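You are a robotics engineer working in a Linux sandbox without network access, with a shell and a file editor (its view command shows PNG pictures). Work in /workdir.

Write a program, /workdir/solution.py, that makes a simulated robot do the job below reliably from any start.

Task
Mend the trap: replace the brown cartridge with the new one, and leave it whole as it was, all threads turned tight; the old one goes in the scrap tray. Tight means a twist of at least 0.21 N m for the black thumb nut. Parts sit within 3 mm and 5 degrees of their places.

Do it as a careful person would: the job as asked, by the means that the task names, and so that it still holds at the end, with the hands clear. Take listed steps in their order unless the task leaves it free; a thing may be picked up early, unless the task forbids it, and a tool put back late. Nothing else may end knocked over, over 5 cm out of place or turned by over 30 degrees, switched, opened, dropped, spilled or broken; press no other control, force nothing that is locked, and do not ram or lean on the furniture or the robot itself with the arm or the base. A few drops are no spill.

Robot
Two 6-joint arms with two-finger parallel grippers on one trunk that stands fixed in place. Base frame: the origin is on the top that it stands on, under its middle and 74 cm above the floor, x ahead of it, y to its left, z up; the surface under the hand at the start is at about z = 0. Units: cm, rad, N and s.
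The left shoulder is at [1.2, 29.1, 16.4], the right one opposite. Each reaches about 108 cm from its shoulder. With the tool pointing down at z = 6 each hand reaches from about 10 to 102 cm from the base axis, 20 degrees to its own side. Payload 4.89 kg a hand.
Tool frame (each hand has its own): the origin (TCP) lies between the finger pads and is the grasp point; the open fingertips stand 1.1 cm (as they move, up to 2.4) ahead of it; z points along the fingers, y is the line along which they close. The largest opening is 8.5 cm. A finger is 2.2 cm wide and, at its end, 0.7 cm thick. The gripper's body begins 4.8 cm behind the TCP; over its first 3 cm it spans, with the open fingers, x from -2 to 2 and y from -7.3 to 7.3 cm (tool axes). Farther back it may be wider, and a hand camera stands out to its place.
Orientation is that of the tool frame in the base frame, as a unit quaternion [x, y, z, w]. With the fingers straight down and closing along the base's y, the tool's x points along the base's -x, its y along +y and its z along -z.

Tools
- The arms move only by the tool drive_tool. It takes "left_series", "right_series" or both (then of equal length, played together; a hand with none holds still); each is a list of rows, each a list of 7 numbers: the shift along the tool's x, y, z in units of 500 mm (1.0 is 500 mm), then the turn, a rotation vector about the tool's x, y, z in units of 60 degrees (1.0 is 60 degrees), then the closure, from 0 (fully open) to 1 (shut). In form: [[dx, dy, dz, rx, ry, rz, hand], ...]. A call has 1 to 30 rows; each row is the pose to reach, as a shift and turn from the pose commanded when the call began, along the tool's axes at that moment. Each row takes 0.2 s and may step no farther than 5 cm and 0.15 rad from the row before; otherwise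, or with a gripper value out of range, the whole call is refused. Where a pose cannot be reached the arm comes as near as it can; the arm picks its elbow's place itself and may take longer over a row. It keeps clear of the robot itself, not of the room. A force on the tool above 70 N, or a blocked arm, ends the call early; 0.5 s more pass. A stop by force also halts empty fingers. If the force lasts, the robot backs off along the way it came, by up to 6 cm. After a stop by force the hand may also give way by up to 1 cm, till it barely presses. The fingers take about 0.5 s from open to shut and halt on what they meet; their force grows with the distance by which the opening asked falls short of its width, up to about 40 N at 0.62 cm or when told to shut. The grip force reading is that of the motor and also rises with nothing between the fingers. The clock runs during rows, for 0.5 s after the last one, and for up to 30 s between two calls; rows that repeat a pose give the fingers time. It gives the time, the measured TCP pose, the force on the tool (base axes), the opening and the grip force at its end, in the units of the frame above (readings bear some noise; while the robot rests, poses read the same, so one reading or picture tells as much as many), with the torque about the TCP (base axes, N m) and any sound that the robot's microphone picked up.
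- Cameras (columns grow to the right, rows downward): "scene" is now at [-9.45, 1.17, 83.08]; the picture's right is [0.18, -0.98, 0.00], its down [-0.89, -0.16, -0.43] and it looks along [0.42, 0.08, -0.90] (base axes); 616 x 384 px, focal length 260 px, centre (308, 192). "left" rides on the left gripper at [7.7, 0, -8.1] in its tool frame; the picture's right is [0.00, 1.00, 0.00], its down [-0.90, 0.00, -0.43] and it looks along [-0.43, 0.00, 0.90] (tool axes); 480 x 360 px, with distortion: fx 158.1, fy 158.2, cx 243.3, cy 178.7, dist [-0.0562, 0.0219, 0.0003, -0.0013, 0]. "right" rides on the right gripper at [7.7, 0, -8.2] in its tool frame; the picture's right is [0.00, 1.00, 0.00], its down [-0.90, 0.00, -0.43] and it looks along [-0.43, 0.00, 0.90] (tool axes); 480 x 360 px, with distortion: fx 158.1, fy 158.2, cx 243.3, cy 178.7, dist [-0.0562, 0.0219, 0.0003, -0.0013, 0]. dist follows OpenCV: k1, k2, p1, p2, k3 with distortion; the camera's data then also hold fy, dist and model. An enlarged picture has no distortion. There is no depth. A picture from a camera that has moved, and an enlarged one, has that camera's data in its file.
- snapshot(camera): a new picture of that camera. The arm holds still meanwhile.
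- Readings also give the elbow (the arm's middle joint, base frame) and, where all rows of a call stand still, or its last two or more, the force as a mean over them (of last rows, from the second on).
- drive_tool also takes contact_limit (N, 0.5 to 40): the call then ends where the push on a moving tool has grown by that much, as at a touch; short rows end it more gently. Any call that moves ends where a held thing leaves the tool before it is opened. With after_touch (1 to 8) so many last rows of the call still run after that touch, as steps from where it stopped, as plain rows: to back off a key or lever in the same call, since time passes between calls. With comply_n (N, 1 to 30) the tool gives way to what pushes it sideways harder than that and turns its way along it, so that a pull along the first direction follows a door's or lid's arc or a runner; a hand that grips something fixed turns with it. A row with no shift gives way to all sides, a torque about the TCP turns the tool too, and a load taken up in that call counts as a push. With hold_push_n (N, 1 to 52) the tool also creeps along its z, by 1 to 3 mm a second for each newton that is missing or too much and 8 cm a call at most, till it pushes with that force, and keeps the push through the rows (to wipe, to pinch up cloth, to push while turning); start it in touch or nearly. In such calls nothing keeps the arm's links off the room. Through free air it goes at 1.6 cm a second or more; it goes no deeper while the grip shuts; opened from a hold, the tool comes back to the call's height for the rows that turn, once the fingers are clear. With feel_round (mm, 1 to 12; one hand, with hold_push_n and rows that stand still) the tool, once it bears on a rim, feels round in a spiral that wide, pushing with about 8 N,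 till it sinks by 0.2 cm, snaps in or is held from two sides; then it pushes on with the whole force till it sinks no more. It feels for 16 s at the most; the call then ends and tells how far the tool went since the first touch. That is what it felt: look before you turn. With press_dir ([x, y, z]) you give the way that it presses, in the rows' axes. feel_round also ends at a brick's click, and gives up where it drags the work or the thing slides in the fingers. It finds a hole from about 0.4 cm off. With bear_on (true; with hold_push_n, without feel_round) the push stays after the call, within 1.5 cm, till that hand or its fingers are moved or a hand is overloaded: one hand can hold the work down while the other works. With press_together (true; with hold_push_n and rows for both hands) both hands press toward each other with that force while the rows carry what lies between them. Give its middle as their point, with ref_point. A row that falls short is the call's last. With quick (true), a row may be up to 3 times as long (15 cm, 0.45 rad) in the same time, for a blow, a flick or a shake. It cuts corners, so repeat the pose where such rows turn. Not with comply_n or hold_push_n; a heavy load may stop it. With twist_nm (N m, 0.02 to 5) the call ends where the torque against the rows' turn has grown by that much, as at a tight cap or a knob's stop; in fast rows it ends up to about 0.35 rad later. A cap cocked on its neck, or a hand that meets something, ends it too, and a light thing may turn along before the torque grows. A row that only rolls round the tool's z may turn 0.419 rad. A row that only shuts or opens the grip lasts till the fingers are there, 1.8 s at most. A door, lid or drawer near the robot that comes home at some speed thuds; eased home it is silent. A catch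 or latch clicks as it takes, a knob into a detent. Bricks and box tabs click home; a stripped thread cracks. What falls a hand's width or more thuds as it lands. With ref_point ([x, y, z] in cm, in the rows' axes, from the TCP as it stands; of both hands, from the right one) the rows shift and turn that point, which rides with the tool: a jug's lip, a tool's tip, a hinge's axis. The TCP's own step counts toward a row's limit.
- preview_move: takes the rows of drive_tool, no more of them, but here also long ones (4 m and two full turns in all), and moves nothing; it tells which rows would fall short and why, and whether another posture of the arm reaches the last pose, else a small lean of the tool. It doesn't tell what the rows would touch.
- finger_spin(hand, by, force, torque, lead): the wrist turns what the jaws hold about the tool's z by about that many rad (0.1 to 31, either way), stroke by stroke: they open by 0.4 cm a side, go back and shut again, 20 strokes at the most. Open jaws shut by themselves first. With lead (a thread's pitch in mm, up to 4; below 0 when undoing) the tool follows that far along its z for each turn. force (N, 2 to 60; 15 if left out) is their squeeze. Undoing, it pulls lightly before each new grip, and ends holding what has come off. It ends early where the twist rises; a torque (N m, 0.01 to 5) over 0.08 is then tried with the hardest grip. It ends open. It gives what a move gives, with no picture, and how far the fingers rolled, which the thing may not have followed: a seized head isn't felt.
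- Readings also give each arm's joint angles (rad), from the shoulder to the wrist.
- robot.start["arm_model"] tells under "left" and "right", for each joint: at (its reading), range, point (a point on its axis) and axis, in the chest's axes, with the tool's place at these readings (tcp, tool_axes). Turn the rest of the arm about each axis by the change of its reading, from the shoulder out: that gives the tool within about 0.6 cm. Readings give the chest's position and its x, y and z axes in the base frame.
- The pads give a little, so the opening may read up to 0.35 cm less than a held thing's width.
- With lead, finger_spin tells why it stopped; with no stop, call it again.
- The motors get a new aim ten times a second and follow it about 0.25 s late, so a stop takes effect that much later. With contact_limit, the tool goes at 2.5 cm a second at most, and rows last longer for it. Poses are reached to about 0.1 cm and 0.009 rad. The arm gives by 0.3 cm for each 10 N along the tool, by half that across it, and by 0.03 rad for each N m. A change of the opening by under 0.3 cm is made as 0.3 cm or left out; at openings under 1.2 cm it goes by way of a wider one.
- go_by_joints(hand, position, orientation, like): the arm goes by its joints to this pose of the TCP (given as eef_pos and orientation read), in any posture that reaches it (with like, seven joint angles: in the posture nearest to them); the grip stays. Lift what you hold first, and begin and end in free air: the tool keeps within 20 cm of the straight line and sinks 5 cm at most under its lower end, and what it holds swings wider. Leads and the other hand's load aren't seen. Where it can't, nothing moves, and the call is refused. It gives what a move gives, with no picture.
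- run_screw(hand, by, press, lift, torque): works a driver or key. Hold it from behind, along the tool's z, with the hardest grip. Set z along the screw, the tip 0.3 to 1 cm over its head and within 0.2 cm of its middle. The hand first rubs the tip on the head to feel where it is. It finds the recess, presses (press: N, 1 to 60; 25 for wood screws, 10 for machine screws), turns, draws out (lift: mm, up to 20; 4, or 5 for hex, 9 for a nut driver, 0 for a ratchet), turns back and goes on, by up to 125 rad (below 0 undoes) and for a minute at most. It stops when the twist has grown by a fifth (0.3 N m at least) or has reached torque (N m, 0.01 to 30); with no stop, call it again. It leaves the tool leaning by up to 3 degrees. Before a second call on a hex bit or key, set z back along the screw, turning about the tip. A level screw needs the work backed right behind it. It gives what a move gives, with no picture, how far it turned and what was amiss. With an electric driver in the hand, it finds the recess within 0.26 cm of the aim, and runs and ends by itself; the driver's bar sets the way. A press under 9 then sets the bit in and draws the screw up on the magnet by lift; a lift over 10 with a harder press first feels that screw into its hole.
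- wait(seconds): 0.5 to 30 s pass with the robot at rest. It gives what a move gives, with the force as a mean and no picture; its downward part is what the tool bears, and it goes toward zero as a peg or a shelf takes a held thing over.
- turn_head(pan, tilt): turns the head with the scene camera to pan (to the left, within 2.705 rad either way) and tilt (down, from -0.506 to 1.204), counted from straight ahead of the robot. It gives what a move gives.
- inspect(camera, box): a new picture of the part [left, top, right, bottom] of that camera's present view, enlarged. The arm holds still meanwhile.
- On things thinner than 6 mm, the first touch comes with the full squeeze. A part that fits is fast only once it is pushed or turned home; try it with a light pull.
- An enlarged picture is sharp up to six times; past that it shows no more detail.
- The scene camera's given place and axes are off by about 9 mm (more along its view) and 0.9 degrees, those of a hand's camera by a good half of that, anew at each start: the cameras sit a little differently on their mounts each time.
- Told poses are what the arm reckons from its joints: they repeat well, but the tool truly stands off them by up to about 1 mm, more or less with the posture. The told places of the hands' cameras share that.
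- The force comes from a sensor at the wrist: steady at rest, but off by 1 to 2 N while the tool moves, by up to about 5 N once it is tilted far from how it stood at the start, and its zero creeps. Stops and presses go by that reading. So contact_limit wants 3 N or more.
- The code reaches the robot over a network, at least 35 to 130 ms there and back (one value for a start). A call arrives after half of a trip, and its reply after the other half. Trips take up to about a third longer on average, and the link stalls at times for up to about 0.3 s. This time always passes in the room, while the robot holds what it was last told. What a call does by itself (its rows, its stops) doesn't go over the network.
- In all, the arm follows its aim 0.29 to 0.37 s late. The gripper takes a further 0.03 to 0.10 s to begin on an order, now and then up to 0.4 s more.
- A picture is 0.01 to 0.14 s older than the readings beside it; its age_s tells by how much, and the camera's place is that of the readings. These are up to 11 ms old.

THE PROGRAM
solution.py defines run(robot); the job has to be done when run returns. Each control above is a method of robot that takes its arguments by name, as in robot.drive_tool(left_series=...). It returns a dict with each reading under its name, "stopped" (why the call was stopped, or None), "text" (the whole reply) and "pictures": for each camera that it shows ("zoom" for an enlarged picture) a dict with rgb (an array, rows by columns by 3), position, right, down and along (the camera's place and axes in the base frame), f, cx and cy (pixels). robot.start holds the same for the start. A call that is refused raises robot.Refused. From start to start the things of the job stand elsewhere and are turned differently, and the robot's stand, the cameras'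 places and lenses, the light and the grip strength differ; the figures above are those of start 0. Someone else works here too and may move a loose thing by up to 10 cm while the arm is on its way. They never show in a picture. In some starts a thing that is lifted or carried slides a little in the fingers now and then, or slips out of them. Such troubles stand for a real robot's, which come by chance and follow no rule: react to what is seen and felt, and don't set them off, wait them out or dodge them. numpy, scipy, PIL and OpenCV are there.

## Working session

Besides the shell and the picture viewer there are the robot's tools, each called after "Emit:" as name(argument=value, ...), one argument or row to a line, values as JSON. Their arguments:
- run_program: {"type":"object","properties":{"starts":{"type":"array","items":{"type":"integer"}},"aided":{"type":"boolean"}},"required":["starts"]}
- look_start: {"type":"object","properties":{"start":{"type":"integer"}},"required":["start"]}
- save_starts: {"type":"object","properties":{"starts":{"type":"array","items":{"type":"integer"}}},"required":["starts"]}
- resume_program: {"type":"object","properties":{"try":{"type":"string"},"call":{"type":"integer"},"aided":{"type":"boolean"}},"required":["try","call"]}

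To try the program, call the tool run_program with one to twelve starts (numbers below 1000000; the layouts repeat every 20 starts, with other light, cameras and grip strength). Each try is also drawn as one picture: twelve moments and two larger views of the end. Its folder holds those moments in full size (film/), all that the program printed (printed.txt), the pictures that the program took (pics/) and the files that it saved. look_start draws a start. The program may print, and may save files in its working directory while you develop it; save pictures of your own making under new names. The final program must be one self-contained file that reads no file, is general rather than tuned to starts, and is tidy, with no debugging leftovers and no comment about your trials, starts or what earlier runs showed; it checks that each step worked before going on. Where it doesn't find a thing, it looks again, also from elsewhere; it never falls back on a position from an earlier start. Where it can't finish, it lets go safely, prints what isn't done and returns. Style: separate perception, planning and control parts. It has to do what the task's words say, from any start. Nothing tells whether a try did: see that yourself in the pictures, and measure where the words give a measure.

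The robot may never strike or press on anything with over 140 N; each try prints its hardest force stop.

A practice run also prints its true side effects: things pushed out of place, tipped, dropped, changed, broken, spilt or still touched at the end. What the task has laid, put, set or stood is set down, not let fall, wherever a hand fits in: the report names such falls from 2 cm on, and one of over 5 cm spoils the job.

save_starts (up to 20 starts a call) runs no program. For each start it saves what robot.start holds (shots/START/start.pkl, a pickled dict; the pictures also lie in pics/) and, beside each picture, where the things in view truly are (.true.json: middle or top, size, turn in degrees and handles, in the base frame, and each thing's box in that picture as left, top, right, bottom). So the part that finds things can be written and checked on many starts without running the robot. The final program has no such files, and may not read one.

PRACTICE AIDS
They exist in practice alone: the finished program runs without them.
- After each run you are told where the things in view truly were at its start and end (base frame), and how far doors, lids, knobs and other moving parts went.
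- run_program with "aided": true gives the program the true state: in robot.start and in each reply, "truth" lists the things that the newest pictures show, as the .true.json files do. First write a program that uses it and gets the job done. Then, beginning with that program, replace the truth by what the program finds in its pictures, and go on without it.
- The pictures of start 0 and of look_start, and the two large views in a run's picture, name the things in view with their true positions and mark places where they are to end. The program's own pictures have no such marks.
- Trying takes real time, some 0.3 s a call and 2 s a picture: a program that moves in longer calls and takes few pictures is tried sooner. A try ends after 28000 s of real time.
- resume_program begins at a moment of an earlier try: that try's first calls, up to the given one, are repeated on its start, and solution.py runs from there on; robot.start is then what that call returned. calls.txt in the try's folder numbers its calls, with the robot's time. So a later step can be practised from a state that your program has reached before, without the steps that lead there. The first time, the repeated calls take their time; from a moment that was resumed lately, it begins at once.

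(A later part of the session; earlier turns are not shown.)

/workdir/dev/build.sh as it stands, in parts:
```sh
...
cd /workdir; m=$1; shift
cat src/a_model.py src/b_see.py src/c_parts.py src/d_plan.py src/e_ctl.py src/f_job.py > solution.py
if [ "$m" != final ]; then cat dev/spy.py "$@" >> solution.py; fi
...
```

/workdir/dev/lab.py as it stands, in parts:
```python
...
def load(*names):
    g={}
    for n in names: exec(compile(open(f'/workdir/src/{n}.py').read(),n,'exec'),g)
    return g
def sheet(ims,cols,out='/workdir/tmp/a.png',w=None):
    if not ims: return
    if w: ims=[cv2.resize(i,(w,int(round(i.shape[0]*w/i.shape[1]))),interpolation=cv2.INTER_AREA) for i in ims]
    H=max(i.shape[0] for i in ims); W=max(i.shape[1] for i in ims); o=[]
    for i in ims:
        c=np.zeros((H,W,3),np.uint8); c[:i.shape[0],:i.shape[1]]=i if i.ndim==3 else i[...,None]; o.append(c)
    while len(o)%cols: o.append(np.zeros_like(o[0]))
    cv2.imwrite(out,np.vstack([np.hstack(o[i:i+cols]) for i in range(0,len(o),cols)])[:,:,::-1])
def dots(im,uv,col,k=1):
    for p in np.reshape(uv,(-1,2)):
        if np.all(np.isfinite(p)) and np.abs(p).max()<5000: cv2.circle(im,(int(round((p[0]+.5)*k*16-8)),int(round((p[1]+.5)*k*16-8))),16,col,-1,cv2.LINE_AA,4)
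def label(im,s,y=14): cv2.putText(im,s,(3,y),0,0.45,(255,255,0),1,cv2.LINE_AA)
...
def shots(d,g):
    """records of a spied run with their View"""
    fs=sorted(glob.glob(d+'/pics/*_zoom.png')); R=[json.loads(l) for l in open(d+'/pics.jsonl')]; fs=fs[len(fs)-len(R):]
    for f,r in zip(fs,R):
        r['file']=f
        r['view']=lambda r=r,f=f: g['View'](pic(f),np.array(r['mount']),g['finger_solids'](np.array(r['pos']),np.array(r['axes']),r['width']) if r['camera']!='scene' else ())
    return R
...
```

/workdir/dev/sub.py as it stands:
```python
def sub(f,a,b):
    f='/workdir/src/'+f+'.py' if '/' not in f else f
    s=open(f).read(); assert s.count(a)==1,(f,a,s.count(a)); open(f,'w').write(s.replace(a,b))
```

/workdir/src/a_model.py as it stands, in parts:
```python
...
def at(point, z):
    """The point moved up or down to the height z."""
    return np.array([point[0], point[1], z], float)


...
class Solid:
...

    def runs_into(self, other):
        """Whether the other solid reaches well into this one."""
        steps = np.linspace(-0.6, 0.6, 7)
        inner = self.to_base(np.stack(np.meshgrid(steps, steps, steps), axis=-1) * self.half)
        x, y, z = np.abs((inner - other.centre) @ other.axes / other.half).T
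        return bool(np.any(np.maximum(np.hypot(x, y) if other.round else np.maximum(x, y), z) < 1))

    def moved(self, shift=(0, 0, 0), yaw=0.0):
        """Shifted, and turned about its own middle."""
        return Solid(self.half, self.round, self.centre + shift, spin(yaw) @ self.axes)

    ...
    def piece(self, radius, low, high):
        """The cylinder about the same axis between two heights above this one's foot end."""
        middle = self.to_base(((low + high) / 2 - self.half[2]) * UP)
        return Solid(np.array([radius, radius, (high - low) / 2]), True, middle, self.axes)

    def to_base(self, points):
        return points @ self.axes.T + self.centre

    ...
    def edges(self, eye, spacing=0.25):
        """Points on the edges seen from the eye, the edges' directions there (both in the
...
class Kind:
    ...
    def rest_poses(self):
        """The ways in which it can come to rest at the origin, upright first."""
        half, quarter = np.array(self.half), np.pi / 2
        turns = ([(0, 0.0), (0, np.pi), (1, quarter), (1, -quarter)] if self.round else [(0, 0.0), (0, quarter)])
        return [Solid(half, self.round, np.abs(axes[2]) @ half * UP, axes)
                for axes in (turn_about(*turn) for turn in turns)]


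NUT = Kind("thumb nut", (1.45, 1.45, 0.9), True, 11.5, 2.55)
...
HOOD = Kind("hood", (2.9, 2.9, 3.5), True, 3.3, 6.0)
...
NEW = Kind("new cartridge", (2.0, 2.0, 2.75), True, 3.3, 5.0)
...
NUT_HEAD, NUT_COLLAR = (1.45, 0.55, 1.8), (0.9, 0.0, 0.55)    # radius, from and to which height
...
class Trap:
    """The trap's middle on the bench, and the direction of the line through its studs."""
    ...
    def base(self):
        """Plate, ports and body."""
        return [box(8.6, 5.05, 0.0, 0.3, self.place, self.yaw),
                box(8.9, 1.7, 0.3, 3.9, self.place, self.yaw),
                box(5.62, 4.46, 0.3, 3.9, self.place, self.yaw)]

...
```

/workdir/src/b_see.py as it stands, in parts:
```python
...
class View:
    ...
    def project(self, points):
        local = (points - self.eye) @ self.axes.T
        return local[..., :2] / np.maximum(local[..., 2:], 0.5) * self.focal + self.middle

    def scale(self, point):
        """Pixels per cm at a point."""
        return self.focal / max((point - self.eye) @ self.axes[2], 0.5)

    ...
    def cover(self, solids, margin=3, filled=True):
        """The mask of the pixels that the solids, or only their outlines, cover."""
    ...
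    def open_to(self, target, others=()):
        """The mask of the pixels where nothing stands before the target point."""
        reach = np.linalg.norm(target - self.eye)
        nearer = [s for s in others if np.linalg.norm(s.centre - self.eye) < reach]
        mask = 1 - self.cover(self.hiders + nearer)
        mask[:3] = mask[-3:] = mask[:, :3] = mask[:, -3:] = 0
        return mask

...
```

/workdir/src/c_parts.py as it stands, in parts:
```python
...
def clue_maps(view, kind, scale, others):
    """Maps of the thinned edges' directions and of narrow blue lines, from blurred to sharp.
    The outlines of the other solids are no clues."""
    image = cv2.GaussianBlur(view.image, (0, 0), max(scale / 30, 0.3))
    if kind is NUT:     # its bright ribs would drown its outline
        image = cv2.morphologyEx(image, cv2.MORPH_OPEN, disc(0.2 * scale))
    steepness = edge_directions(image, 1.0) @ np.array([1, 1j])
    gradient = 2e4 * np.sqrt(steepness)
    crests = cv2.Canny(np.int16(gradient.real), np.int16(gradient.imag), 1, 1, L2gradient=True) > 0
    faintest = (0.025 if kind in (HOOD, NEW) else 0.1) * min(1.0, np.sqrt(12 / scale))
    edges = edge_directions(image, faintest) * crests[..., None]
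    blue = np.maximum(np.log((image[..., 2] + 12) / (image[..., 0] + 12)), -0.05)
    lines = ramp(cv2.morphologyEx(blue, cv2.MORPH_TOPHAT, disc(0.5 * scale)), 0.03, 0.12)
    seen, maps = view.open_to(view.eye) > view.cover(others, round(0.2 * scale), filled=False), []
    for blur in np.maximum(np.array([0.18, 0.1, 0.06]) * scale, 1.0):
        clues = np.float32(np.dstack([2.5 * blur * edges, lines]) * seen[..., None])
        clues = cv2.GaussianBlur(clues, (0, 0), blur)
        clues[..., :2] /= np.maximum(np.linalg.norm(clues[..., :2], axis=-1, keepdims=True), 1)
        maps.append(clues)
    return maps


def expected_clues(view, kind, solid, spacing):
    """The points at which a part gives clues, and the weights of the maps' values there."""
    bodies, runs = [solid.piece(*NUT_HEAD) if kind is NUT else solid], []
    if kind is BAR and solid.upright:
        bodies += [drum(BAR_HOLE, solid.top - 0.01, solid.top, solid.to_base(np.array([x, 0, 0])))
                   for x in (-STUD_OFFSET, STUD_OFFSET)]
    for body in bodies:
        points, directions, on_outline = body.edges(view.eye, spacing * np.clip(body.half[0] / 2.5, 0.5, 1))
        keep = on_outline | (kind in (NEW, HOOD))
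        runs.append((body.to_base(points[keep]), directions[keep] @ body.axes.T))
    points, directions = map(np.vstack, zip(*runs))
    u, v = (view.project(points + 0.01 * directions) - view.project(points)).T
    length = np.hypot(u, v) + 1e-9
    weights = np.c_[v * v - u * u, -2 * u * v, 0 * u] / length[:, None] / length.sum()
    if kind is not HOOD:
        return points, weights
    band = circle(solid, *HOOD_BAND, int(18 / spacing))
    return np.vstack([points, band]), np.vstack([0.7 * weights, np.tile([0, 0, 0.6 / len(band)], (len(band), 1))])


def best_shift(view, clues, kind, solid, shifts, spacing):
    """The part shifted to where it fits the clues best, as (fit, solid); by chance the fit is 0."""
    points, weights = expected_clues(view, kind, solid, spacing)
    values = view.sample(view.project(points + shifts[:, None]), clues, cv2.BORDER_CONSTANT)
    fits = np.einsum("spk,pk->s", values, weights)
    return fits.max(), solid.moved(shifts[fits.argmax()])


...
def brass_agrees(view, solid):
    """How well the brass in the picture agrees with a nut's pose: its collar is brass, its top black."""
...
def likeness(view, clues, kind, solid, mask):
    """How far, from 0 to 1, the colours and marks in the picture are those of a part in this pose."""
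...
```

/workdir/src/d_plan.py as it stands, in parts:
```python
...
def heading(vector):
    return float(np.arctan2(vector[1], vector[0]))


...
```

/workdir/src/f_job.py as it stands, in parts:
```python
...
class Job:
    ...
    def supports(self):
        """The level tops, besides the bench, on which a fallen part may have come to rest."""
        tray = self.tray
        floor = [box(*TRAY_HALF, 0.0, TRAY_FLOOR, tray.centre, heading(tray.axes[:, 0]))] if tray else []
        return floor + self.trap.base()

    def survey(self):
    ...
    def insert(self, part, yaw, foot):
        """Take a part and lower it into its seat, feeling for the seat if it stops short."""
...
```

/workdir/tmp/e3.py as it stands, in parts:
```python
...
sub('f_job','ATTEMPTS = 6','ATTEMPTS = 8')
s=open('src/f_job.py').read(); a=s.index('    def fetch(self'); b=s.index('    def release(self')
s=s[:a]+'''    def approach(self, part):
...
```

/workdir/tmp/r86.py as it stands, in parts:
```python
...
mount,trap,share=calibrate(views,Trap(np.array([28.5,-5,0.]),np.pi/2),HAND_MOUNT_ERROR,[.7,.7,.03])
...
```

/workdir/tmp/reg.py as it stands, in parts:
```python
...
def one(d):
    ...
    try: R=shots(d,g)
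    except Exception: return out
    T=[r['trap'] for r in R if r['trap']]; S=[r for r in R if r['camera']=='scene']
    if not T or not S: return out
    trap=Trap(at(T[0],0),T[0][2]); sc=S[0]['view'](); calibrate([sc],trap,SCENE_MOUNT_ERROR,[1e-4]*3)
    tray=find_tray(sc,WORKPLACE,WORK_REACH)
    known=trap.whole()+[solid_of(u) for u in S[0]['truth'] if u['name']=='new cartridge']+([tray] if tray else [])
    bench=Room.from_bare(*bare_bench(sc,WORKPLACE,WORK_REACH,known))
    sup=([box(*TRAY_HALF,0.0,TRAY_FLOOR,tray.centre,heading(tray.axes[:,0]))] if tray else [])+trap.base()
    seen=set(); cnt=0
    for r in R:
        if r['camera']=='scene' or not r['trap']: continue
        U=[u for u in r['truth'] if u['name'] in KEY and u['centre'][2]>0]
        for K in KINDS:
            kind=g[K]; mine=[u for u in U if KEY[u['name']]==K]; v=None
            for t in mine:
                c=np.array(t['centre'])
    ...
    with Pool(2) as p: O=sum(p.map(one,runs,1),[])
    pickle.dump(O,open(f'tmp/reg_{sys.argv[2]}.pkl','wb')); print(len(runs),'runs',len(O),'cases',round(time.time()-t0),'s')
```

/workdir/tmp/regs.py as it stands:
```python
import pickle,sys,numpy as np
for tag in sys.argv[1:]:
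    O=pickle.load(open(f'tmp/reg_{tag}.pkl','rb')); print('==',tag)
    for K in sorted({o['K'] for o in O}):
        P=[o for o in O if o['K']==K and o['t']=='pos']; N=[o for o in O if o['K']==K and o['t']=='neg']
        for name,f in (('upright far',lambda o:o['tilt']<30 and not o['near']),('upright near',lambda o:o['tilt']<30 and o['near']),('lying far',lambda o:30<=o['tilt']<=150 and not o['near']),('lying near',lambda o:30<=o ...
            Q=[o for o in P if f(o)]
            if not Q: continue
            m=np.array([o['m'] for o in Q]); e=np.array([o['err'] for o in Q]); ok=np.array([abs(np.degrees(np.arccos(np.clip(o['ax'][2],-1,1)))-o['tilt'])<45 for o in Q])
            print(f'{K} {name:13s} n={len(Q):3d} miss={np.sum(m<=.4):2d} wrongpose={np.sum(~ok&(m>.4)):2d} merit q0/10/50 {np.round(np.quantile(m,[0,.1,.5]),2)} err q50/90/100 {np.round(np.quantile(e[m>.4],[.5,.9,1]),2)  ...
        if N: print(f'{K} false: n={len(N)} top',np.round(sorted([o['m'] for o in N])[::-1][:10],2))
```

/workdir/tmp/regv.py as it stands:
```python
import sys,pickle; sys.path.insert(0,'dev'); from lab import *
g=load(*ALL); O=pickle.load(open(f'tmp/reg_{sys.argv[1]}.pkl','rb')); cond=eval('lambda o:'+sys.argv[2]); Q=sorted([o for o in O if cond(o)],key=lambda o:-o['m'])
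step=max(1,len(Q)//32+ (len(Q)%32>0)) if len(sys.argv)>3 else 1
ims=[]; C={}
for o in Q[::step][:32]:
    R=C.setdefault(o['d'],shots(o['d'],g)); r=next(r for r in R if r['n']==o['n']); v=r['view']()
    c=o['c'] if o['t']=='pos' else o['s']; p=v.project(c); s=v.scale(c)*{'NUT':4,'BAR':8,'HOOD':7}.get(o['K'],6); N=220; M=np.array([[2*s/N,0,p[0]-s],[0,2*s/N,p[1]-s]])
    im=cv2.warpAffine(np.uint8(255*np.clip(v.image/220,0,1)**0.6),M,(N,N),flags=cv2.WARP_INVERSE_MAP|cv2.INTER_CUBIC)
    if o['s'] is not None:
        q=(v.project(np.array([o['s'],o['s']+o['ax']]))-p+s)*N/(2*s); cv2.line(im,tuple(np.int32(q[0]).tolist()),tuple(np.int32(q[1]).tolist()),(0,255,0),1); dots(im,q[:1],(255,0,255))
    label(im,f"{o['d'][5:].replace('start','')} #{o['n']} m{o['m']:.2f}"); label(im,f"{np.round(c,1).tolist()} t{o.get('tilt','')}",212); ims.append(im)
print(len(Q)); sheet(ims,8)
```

View /workdir/tmp/b.png

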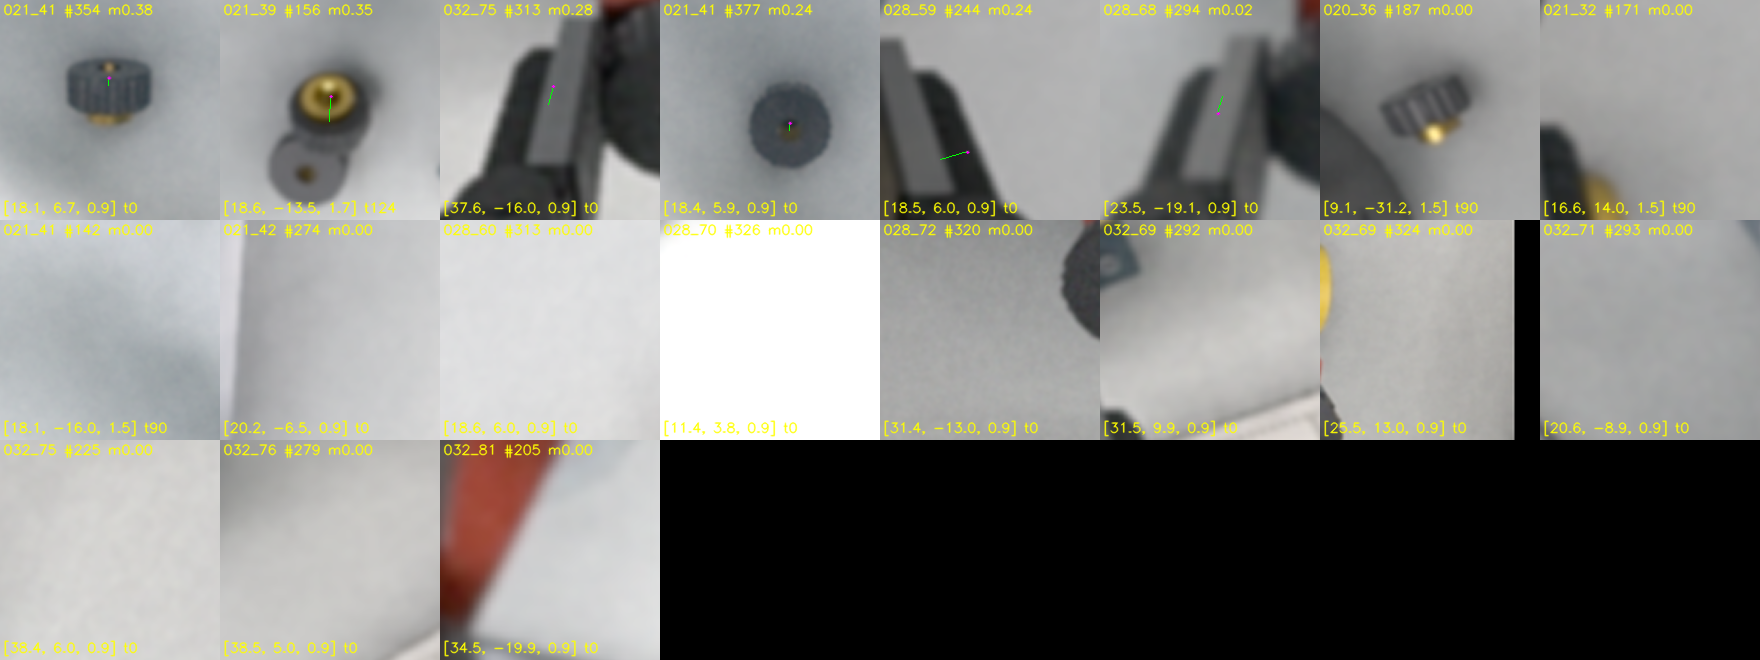

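View /workdir/tmp/a.png

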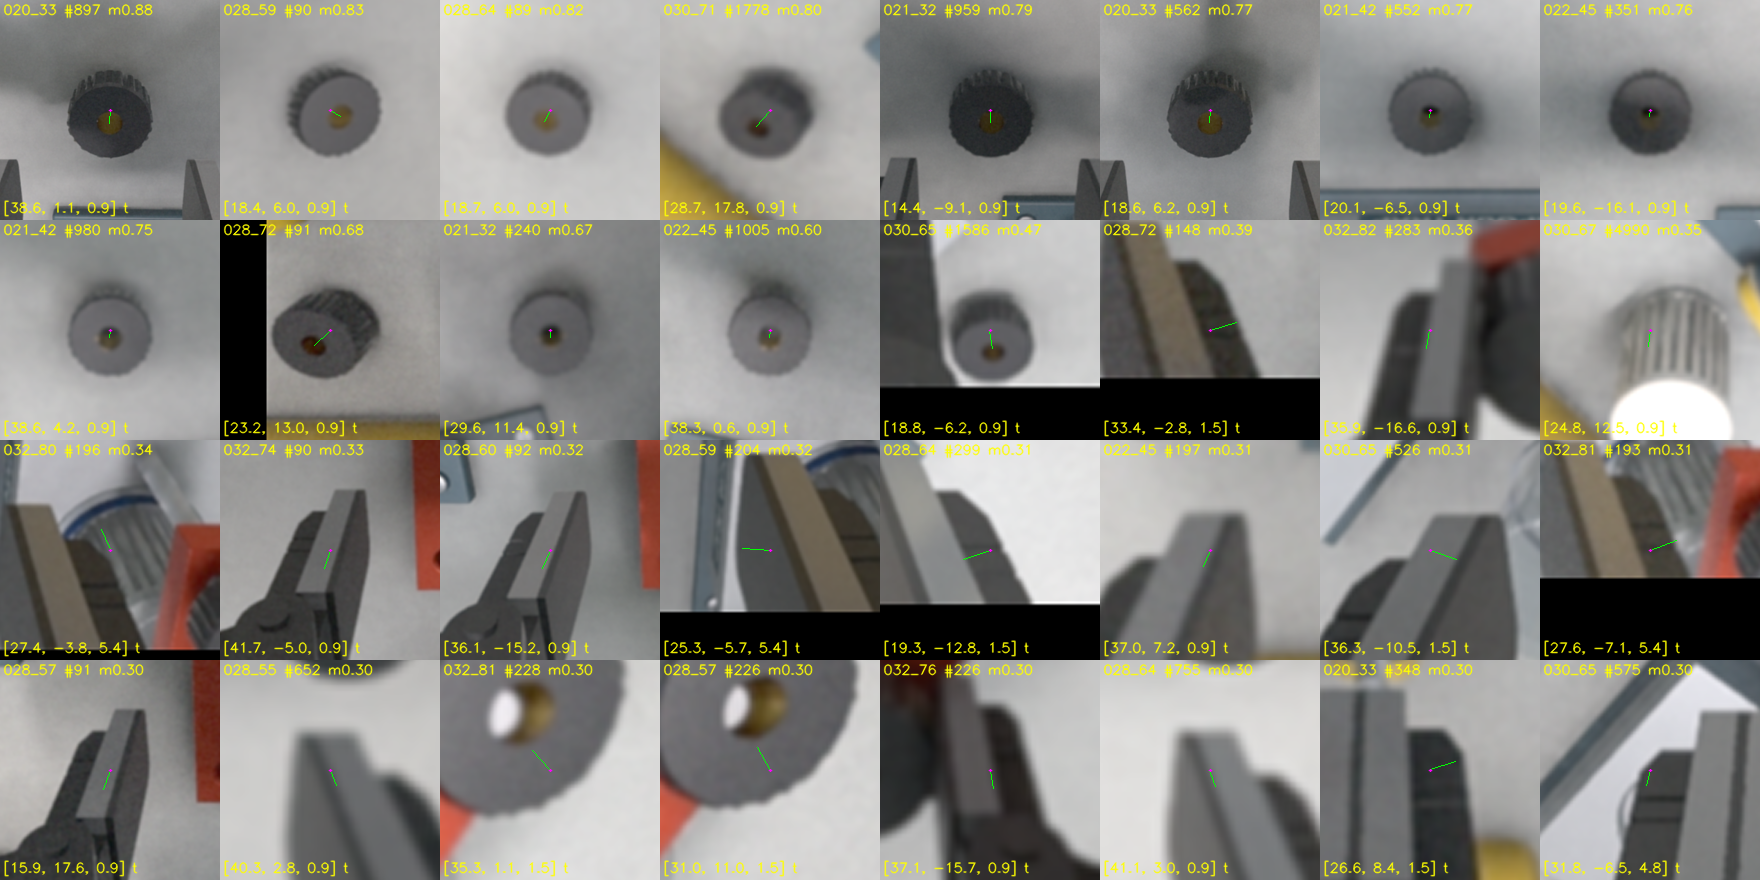

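```bash
cd /workdir && python3 - <<'E'
s=open('dev/lab.py').read()
s=s.replace("; fs=fs[len(fs)-len(R):]\n    for f,r in zip(fs,R):\n","""
    J=[json.load(open(f[:-4]+'.json')) for f in fs]; pairs=[]; i=0
    for r in R:
        k=next((k for k in range(i,len(fs)) if np.allclose(J[k]['position'],r['eye'],atol=0.011) and abs(J[k]['f']-r['f'])<0.11 and abs(J[k]['cx']-r['cx'])<0.11),None)
        if k is not None: pairs.append((fs[k],r)); i=k+1
    R=[r for _,r in pairs]
    for f,r in pairs:
""")
open('dev/lab.py','w').write(s)
E
timeout 570 python3 tmp/reg.py old/src033 old NUT && python3 tmp/regs.py old; python3 tmp/regv.py old "o['t']=='pos' and o['m']<0.46" 1; cp tmp/a.png tmp/b.png; python3 tmp/regv.py old "o['t']=='neg' and o['m']>0.22"
```

```text
94 runs 846 cases 210 s
== old
NUT upright far   n=165 miss= 1 wrongpose= 0 merit q0/10/50 [0.24 0.66 0.82] err q50/90/100 [0.08 0.15 0.22]
NUT upright near  n= 36 miss= 0 wrongpose= 0 merit q0/10/50 [0.6  0.72 0.83] err q50/90/100 [0.08 0.14 0.15]
NUT lying far     n= 54 miss= 6 wrongpose= 1 merit q0/10/50 [0.   0.39 0.56] err q50/90/100 [0.08 0.11 0.21]
NUT lying near    n= 13 miss= 1 wrongpose= 0 merit q0/10/50 [0.34 0.45 0.51] err q50/90/100 [0.11 0.15 0.15]
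NUT inverted      n= 40 miss= 0 wrongpose= 0 merit q0/10/50 [0.51 0.59 0.73] err q50/90/100 [0.06 0.11 0.17]
NUT false: n=538 top [0.27 0.25 0.25 0.25 0.25 0.24 0.24 0.24 0.24 0.24]
17
15
```

View /workdir/tmp/b.png

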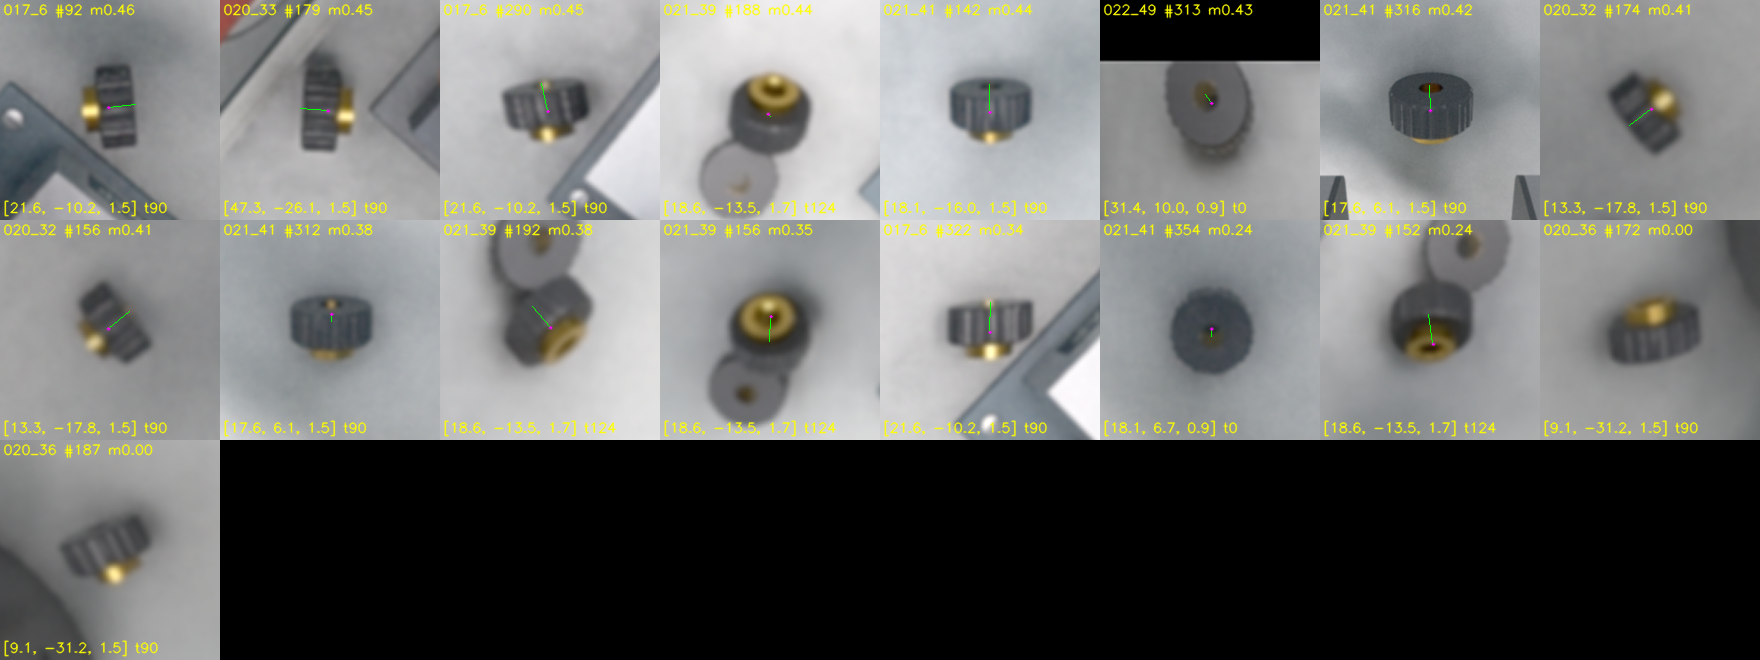

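View /workdir/tmp/a.png

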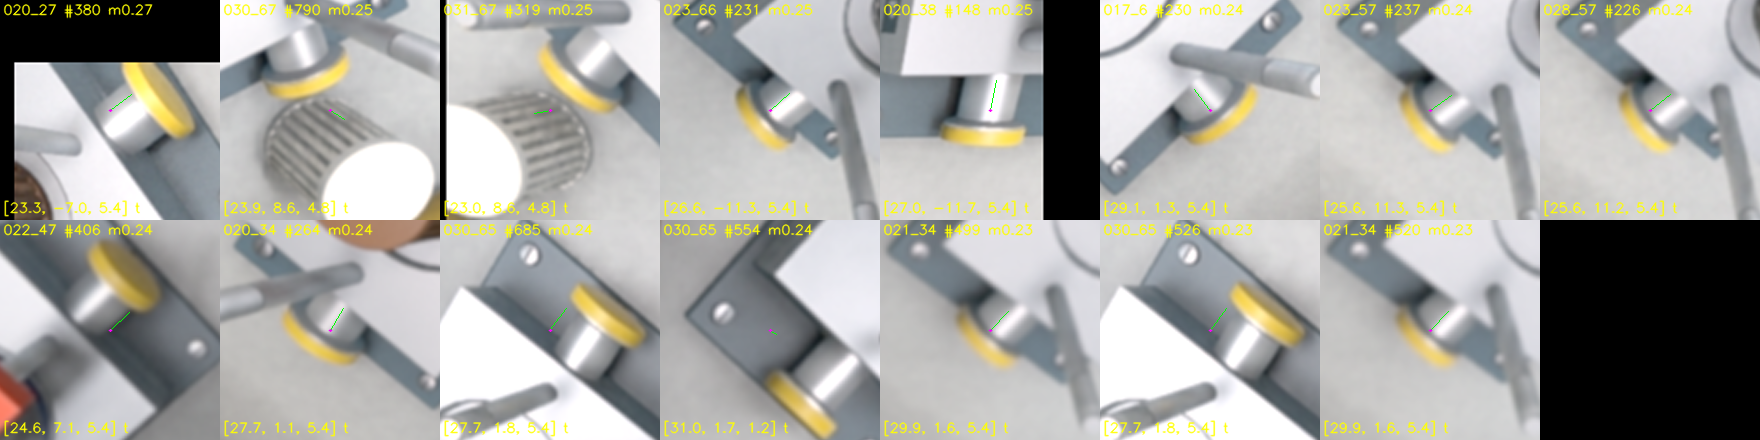

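```bash
cd /workdir && cat dev/sub.py && python3 - <<'E'
import sys; sys.path.insert(0,'dev')
from sub import sub
sub('src/a_model.py','''    def runs_into(self, other):
        """Whether the other solid reaches well into this one."""
        steps = np.linspace(-0.6, 0.6, 7)
        inner = self.to_base(np.stack(np.meshgrid(steps, steps, steps), axis=-1) * self.half)
        x, y, z = np.abs((inner - other.centre) @ other.axes / other.half).T
        return bool(np.any(np.maximum(np.hypot(x, y) if other.round else np.maximum(x, y), z) < 1))
''','''    def contains(self, points):
        x, y, z = np.moveaxis(np.abs((points - self.centre) @ self.axes / self.half), -1, 0)
        return np.maximum(np.hypot(x, y) if self.round else np.maximum(x, y), z) < 1

    def hides(self, points, eye):
        """Which of these points close by it hides from the eye."""
        toward = (eye - self.centre) / np.linalg.norm(eye - self.centre)
        return self.contains(points[:, None] + np.arange(0.1, 3.0, 0.2)[:, None] * toward).any(axis=1)

    def runs_into(self, other):
        """Whether the other solid reaches well into this one."""
        steps = np.linspace(-0.6, 0.6, 7)
        return other.contains(self.to_base(np.stack(np.meshgrid(steps, steps, steps), axis=-1) * self.half)).any()
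''')
sub('src/c_parts.py','''    """Maps of the thinned edges' directions and of narrow blue lines, from blurred to sharp.
    The outlines of the other solids are no clues."""''','''    """Maps, from blurred to sharp, of the thinned edges' directions, of narrow blue lines, and of
    where these are blanked out, since the outlines of the other solids are no clues."""''')
sub('src/c_parts.py','''    seen, maps = view.open_to(view.eye) > view.cover(others, round(0.2 * scale), filled=False), []
''','''    blank = view.cover(others, round(0.2 * scale), filled=False)
    seen, maps = view.open_to(view.eye) > blank, []
''')
sub('src/c_parts.py','''        clues = np.float32(np.dstack([2.5 * blur * edges, lines]) * seen[..., None])
''','''        clues = np.float32(np.dstack([np.dstack([2.5 * blur * edges, lines]) * seen[..., None], blank]))
''')
sub('src/c_parts.py','''    bodies, runs = [solid.piece(*NUT_HEAD) if kind is NUT else solid], []
''','''    bodies, runs = [solid.piece(*NUT_HEAD), solid.piece(*NUT_COLLAR)] if kind is NUT else [solid], []
''')
sub('src/c_parts.py','''    for body in bodies:
        points, directions, on_outline = body.edges(view.eye, spacing * np.clip(body.half[0] / 2.5, 0.5, 1))
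        keep = on_outline | (kind in (NEW, HOOD))
''','''    for number, body in enumerate(bodies):
        points, directions, on_outline = body.edges(view.eye, spacing * np.clip(body.half[0] / 2.5, 0.5, 1))
        keep = on_outline | (kind in (NEW, HOOD))
        if kind is NUT:
            keep &= ~bodies[1 - number].hides(body.to_base(points), view.eye)
''')
sub('src/c_parts.py','''    fits = np.einsum("spk,pk->s", values, weights)
''','''    fits = np.einsum("spk,pk->s", values[..., :3], weights) / (1 - np.minimum(values[..., 3].mean(axis=1), 0.3))
''')
sub('src/f_job.py','''        return floor + self.trap.base()
''','''        plate, _, body = self.trap.base()
        return floor + [plate, body]
''')
E
sed -i 's/+trap.base()$/+(trap.base() if "033" in SRC else trap.base()[::2])/' tmp/reg.py; grep -n "sup=" tmp/reg.py; python3 tmp/r86.py | awk '{print}' | cut -c1-110; timeout 500 python3 tmp/reg.py src n1 NUT && python3 tmp/regs.py old n1
```

```text
def sub(f,a,b):
    f='/workdir/src/'+f+'.py' if '/' not in f else f
    s=open(f).read(); assert s.count(a)==1,(f,a,s.count(a)); open(f,'w').write(s.replace(a,b))
23:    sup=([box(*TRAY_HALF,0.0,TRAY_FLOOR,tray.centre,heading(tray.axes[:,0]))] if tray else [])+(trap.base() if "033" in SRC else trap.base()[::2])
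[ 0.0254529   0.18633295 -0.76317218 -0.00142568 -0.00135012 -0.00104283] Trap(place=array([28.4699465 , -4.91
381 [22.32 -6.02  1.45] [ 0.99 -0.16  0.  ] fit 0.60 like 0.89 362 354 br 0.35 brass 0.77 [0.33 0.33 0.34]
381 [22.75 -6.07  0.9 ] [0. 0. 1.] fit 0.46 like 0.97 582 332 br 0.38 brass 0.94 [0.33 0.33 0.34]
381 [22.86 -6.12  1.45] [-0.99  0.16  0.  ] fit 0.54 like 0.50 369 355 br 0.35 brass 0.00 [0.33 0.33 0.34]
381 [22.72 -5.95  0.9 ] [ 0. -0. -1.] fit 0.30 like 0.53 575 334 br 0.38 brass 0.06 [0.33 0.33 0.34]
387 [22.88 -6.12  0.9 ] [0. 0. 1.] fit 0.52 like 0.95 945 579 br 0.43 brass 0.91 [0.32 0.34 0.35]
387 [22.28 -6.03  1.45] [ 0.99 -0.16  0.  ] fit 0.45 like 0.91 697 544 br 0.46 brass 0.82 [0.32 0.33 0.35]
387 [22.28 -6.03  1.45] [ 0.98 -0.18  0.  ] fit 0.45 like 0.91 707 547 br 0.46 brass 0.81 [0.32 0.33 0.35]
390 [22.32 -6.03  1.45] [ 0.98 -0.18  0.  ] fit 0.51 like 0.96 7461 7230 br 0.53 brass 0.92 [0.33 0.34 0.33]
390 [22.3  -5.98  1.45] [ 1.   -0.08  0.  ] fit 0.52 like 0.95 7430 7241 br 0.52 brass 0.90 [0.33 0.34 0.33]
390 [22.56 -6.07  0.9 ] [0. 0. 1.] fit 0.41 like 0.83 9089 6438 br 0.52 brass 0.66 [0.34 0.34 0.33]
398 [22.3  -6.02  1.45] [ 0.98 -0.17  0.  ] fit 0.62 like 0.91 376 296 br 0.36 brass 0.82 [0.32 0.33 0.35]
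398 [22.65 -6.07  0.9 ] [0. 0. 1.] fit 0.53 like 0.97 475 297 br 0.36 brass 0.94 [0.33 0.33 0.34]
398 [22.82 -6.1   1.45] [-0.99  0.17  0.  ] fit 0.61 like 0.50 372 271 br 0.36 brass 0.00 [0.32 0.33 0.35]
398 [22.59 -5.91  0.9 ] [ 0. -0. -1.] fit 0.36 like 0.53 455 296 br 0.36 brass 0.05 [0.33 0.33 0.34]
404 [22.92 -6.05  0.9 ] [0. 0. 1.] fit 0.49 like 0.96 946 589 br 0.42 brass 0.91 [0.32 0.34 0.35]
404 [22.28 -6.06  1.45] [ 0.99 -0.11  0.  ] fit 0.41 like 0.90 706 545 br 0.44 brass 0.80 [0.32 0.34 0.34]
404 [22.28 -6.06  1.45] [ 0.99 -0.12  0.  ] fit 0.41 like 0.91 705 545 br 0.44 brass 0.81 [0.32 0.34 0.34]
407 [22.3  -5.95  1.45] [ 1.  -0.1  0. ] fit 0.55 like 0.95 7344 7203 br 0.52 brass 0.91 [0.33 0.34 0.33]
407 [22.3  -5.95  1.45] [ 0.99 -0.1   0.  ] fit 0.55 like 0.95 7342 7202 br 0.53 brass 0.91 [0.33 0.34 0.33]
407 [22.84 -6.15  0.9 ] [0. 0. 1.] fit 0.36 like 0.89 8820 6369 br 0.53 brass 0.77 [0.33 0.34 0.33]
491 [22.32 -5.98  1.45] [ 0.99 -0.11  0.  ] fit 0.55 like 0.96 7275 7175 br 0.52 brass 0.91 [0.33 0.34 0.33]
491 [22.32 -5.98  1.45] [ 1.   -0.08  0.  ] fit 0.56 like 0.95 7317 7203 br 0.52 brass 0.91 [0.33 0.34 0.33]
491 [22.82 -6.12  0.9 ] [0. 0. 1.] fit 0.37 like 0.87 8808 6355 br 0.52 brass 0.74 [0.33 0.34 0.33]
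94 runs 846 cases 382 s
== old
NUT upright far   n=165 miss= 1 wrongpose= 0 merit q0/10/50 [0.24 0.66 0.82] err q50/90/100 [0.08 0.15 0.22]
NUT upright near  n= 36 miss= 0 wrongpose= 0 merit q0/10/50 [0.6  0.72 0.83] err q50/90/100 [0.08 0.14 0.15]
NUT lying far     n= 54 miss= 6 wrongpose= 1 merit q0/10/50 [0.   0.39 0.56] err q50/90/100 [0.08 0.11 0.21]
NUT lying near    n= 13 miss= 1 wrongpose= 0 merit q0/10/50 [0.34 0.45 0.51] err q50/90/100 [0.11 0.15 0.15]
NUT inverted      n= 40 miss= 0 wrongpose= 0 merit q0/10/50 [0.51 0.59 0.73] err q50/90/100 [0.06 0.11 0.17]
NUT false: n=538 top [0.27 0.25 0.25 0.25 0.25 0.24 0.24 0.24 0.24 0.24]
== n1
NUT upright far   n=165 miss= 1 wrongpose= 0 merit q0/10/50 [0.24 0.67 0.82] err q50/90/100 [0.08 0.15 0.22]
NUT upright near  n= 36 miss= 0 wrongpose= 0 merit q0/10/50 [0.6  0.72 0.83] err q50/90/100 [0.09 0.14 0.15]
NUT lying far     n= 54 miss=10 wrongpose= 2 merit q0/10/50 [0.   0.37 0.47] err q50/90/100 [0.07 0.13 0.35]
NUT lying near    n= 13 miss= 4 wrongpose= 0 merit q0/10/50 [0.34 0.38 0.43] err q50/90/100 [0.08 0.13 0.13]
NUT inverted      n= 40 miss= 0 wrongpose= 0 merit q0/10/50 [0.41 0.64 0.69] err q50/90/100 [0.06 0.12 0.17]
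NUT false: n=538 top [0.37 0.36 0.36 0.35 0.35 0.34 0.33 0.33 0.32 0.32]
```

```bash
cd /workdir && cat > tmp/regm.py <<'E'
import sys,pickle; sys.path.insert(0,'dev'); from lab import *
g={}
for n in ALL: exec(compile(open(f'{sys.argv[1]}/{n}.py').read(),n,'exec'),g)
globals().update({k:v for k,v in g.items() if not k.startswith('__')})
O=pickle.load(open(f'tmp/reg_{sys.argv[2]}.pkl','rb')); cond=eval('lambda o:'+sys.argv[3]); Q=sorted([o for o in O if cond(o)],key=lambda o:o['m'])
ims=[]
for o in Q[:12]:
    r=next(r for r in shots(o['d'],g) if r['n']==o['n']); v=r['view'](); trap=Trap(at(r['trap'],0),r['trap'][2]); oth=trap.base()
    c=o['s']; ax=o['ax']
    so=(NUT.rest_poses()[2].moved(yaw=heading(ax)) if abs(ax[2])<.5 else NUT.rest_poses()[int(ax[2]<0)]); so.centre=c
    maps=clue_maps(v,NUT,v.scale(c),oth); fit,_=best_shift(v,maps[2],NUT,so,np.zeros((1,3)),.25); lk=likeness(v,maps[1],NUT,so,v.open_to(c,oth))
    p=v.project(c); s=v.scale(c)*2.6; N=300; M=np.array([[2*s/N,0,p[0]-s],[0,2*s/N,p[1]-s]]); W=lambda im: cv2.warpAffine(im,M,(N,N),flags=cv2.WARP_INVERSE_MAP|cv2.INTER_CUBIC)
    a=W(np.uint8(255*np.clip(v.image/220,0,1)**0.6)); m=W(np.uint8(255*np.clip(np.dstack([np.linalg.norm(maps[2][...,:2],axis=-1)]*3),0,1)))
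    for im in (a,m): dots(im,(v.project(expected_clues(v,NUT,so,0.25)[0])-p+s)*N/(2*s),(0,255,0))
    label(a,f"{o['d'][5:].replace('start','')} #{o['n']} sc{v.scale(c):.0f} fit{fit:.2f} lk{lk:.2f} br{brass_agrees(v,so):.2f}"); ims+=[a,m]
sheet(ims,6)
E
python3 tmp/regm.py old/src033 old "o['t']=='pos' and o['tilt']==90 and o['m']>0.1"
```

```text
(no output)
```

View /workdir/tmp/a.png

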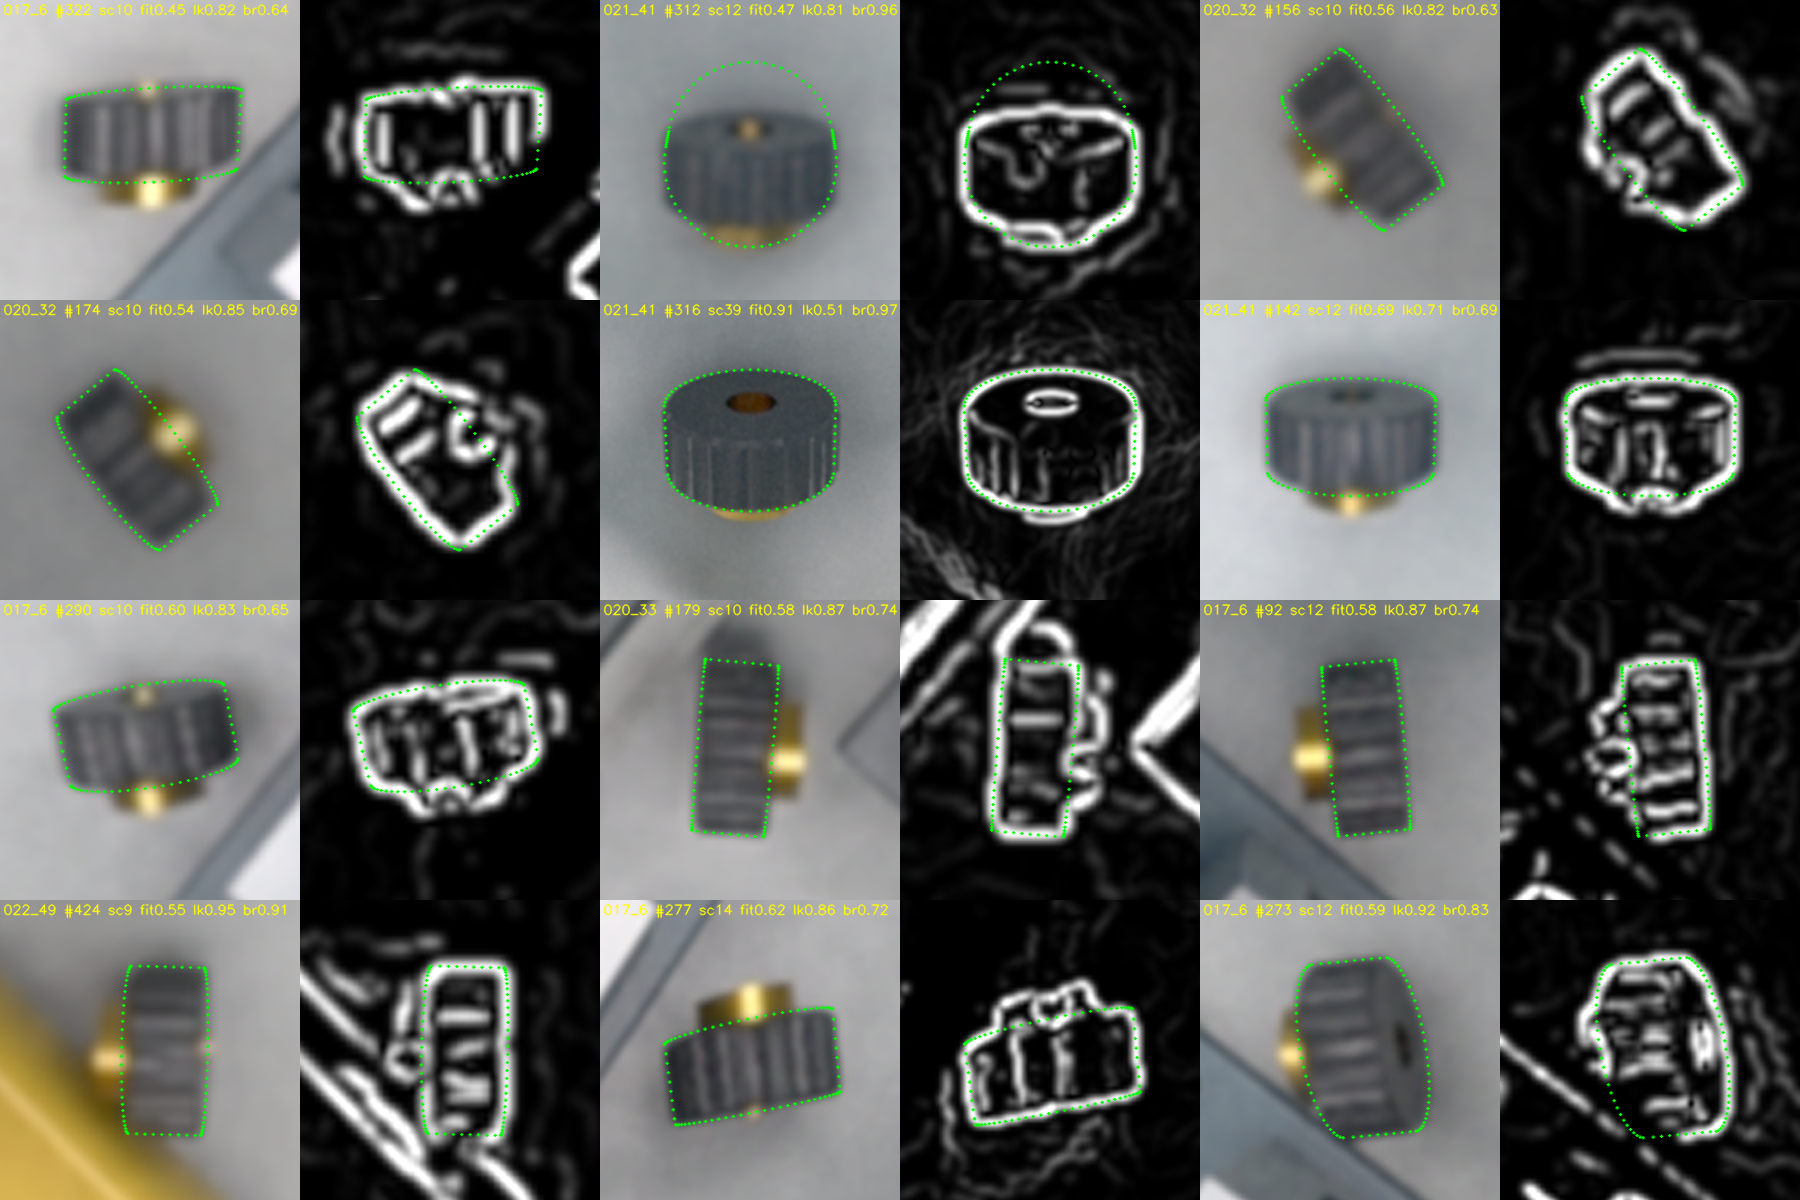

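```bash
cd /workdir && python3 tmp/regv.py n1 "o['t']=='neg' and o['m']>0.22"
```

```text
42
```

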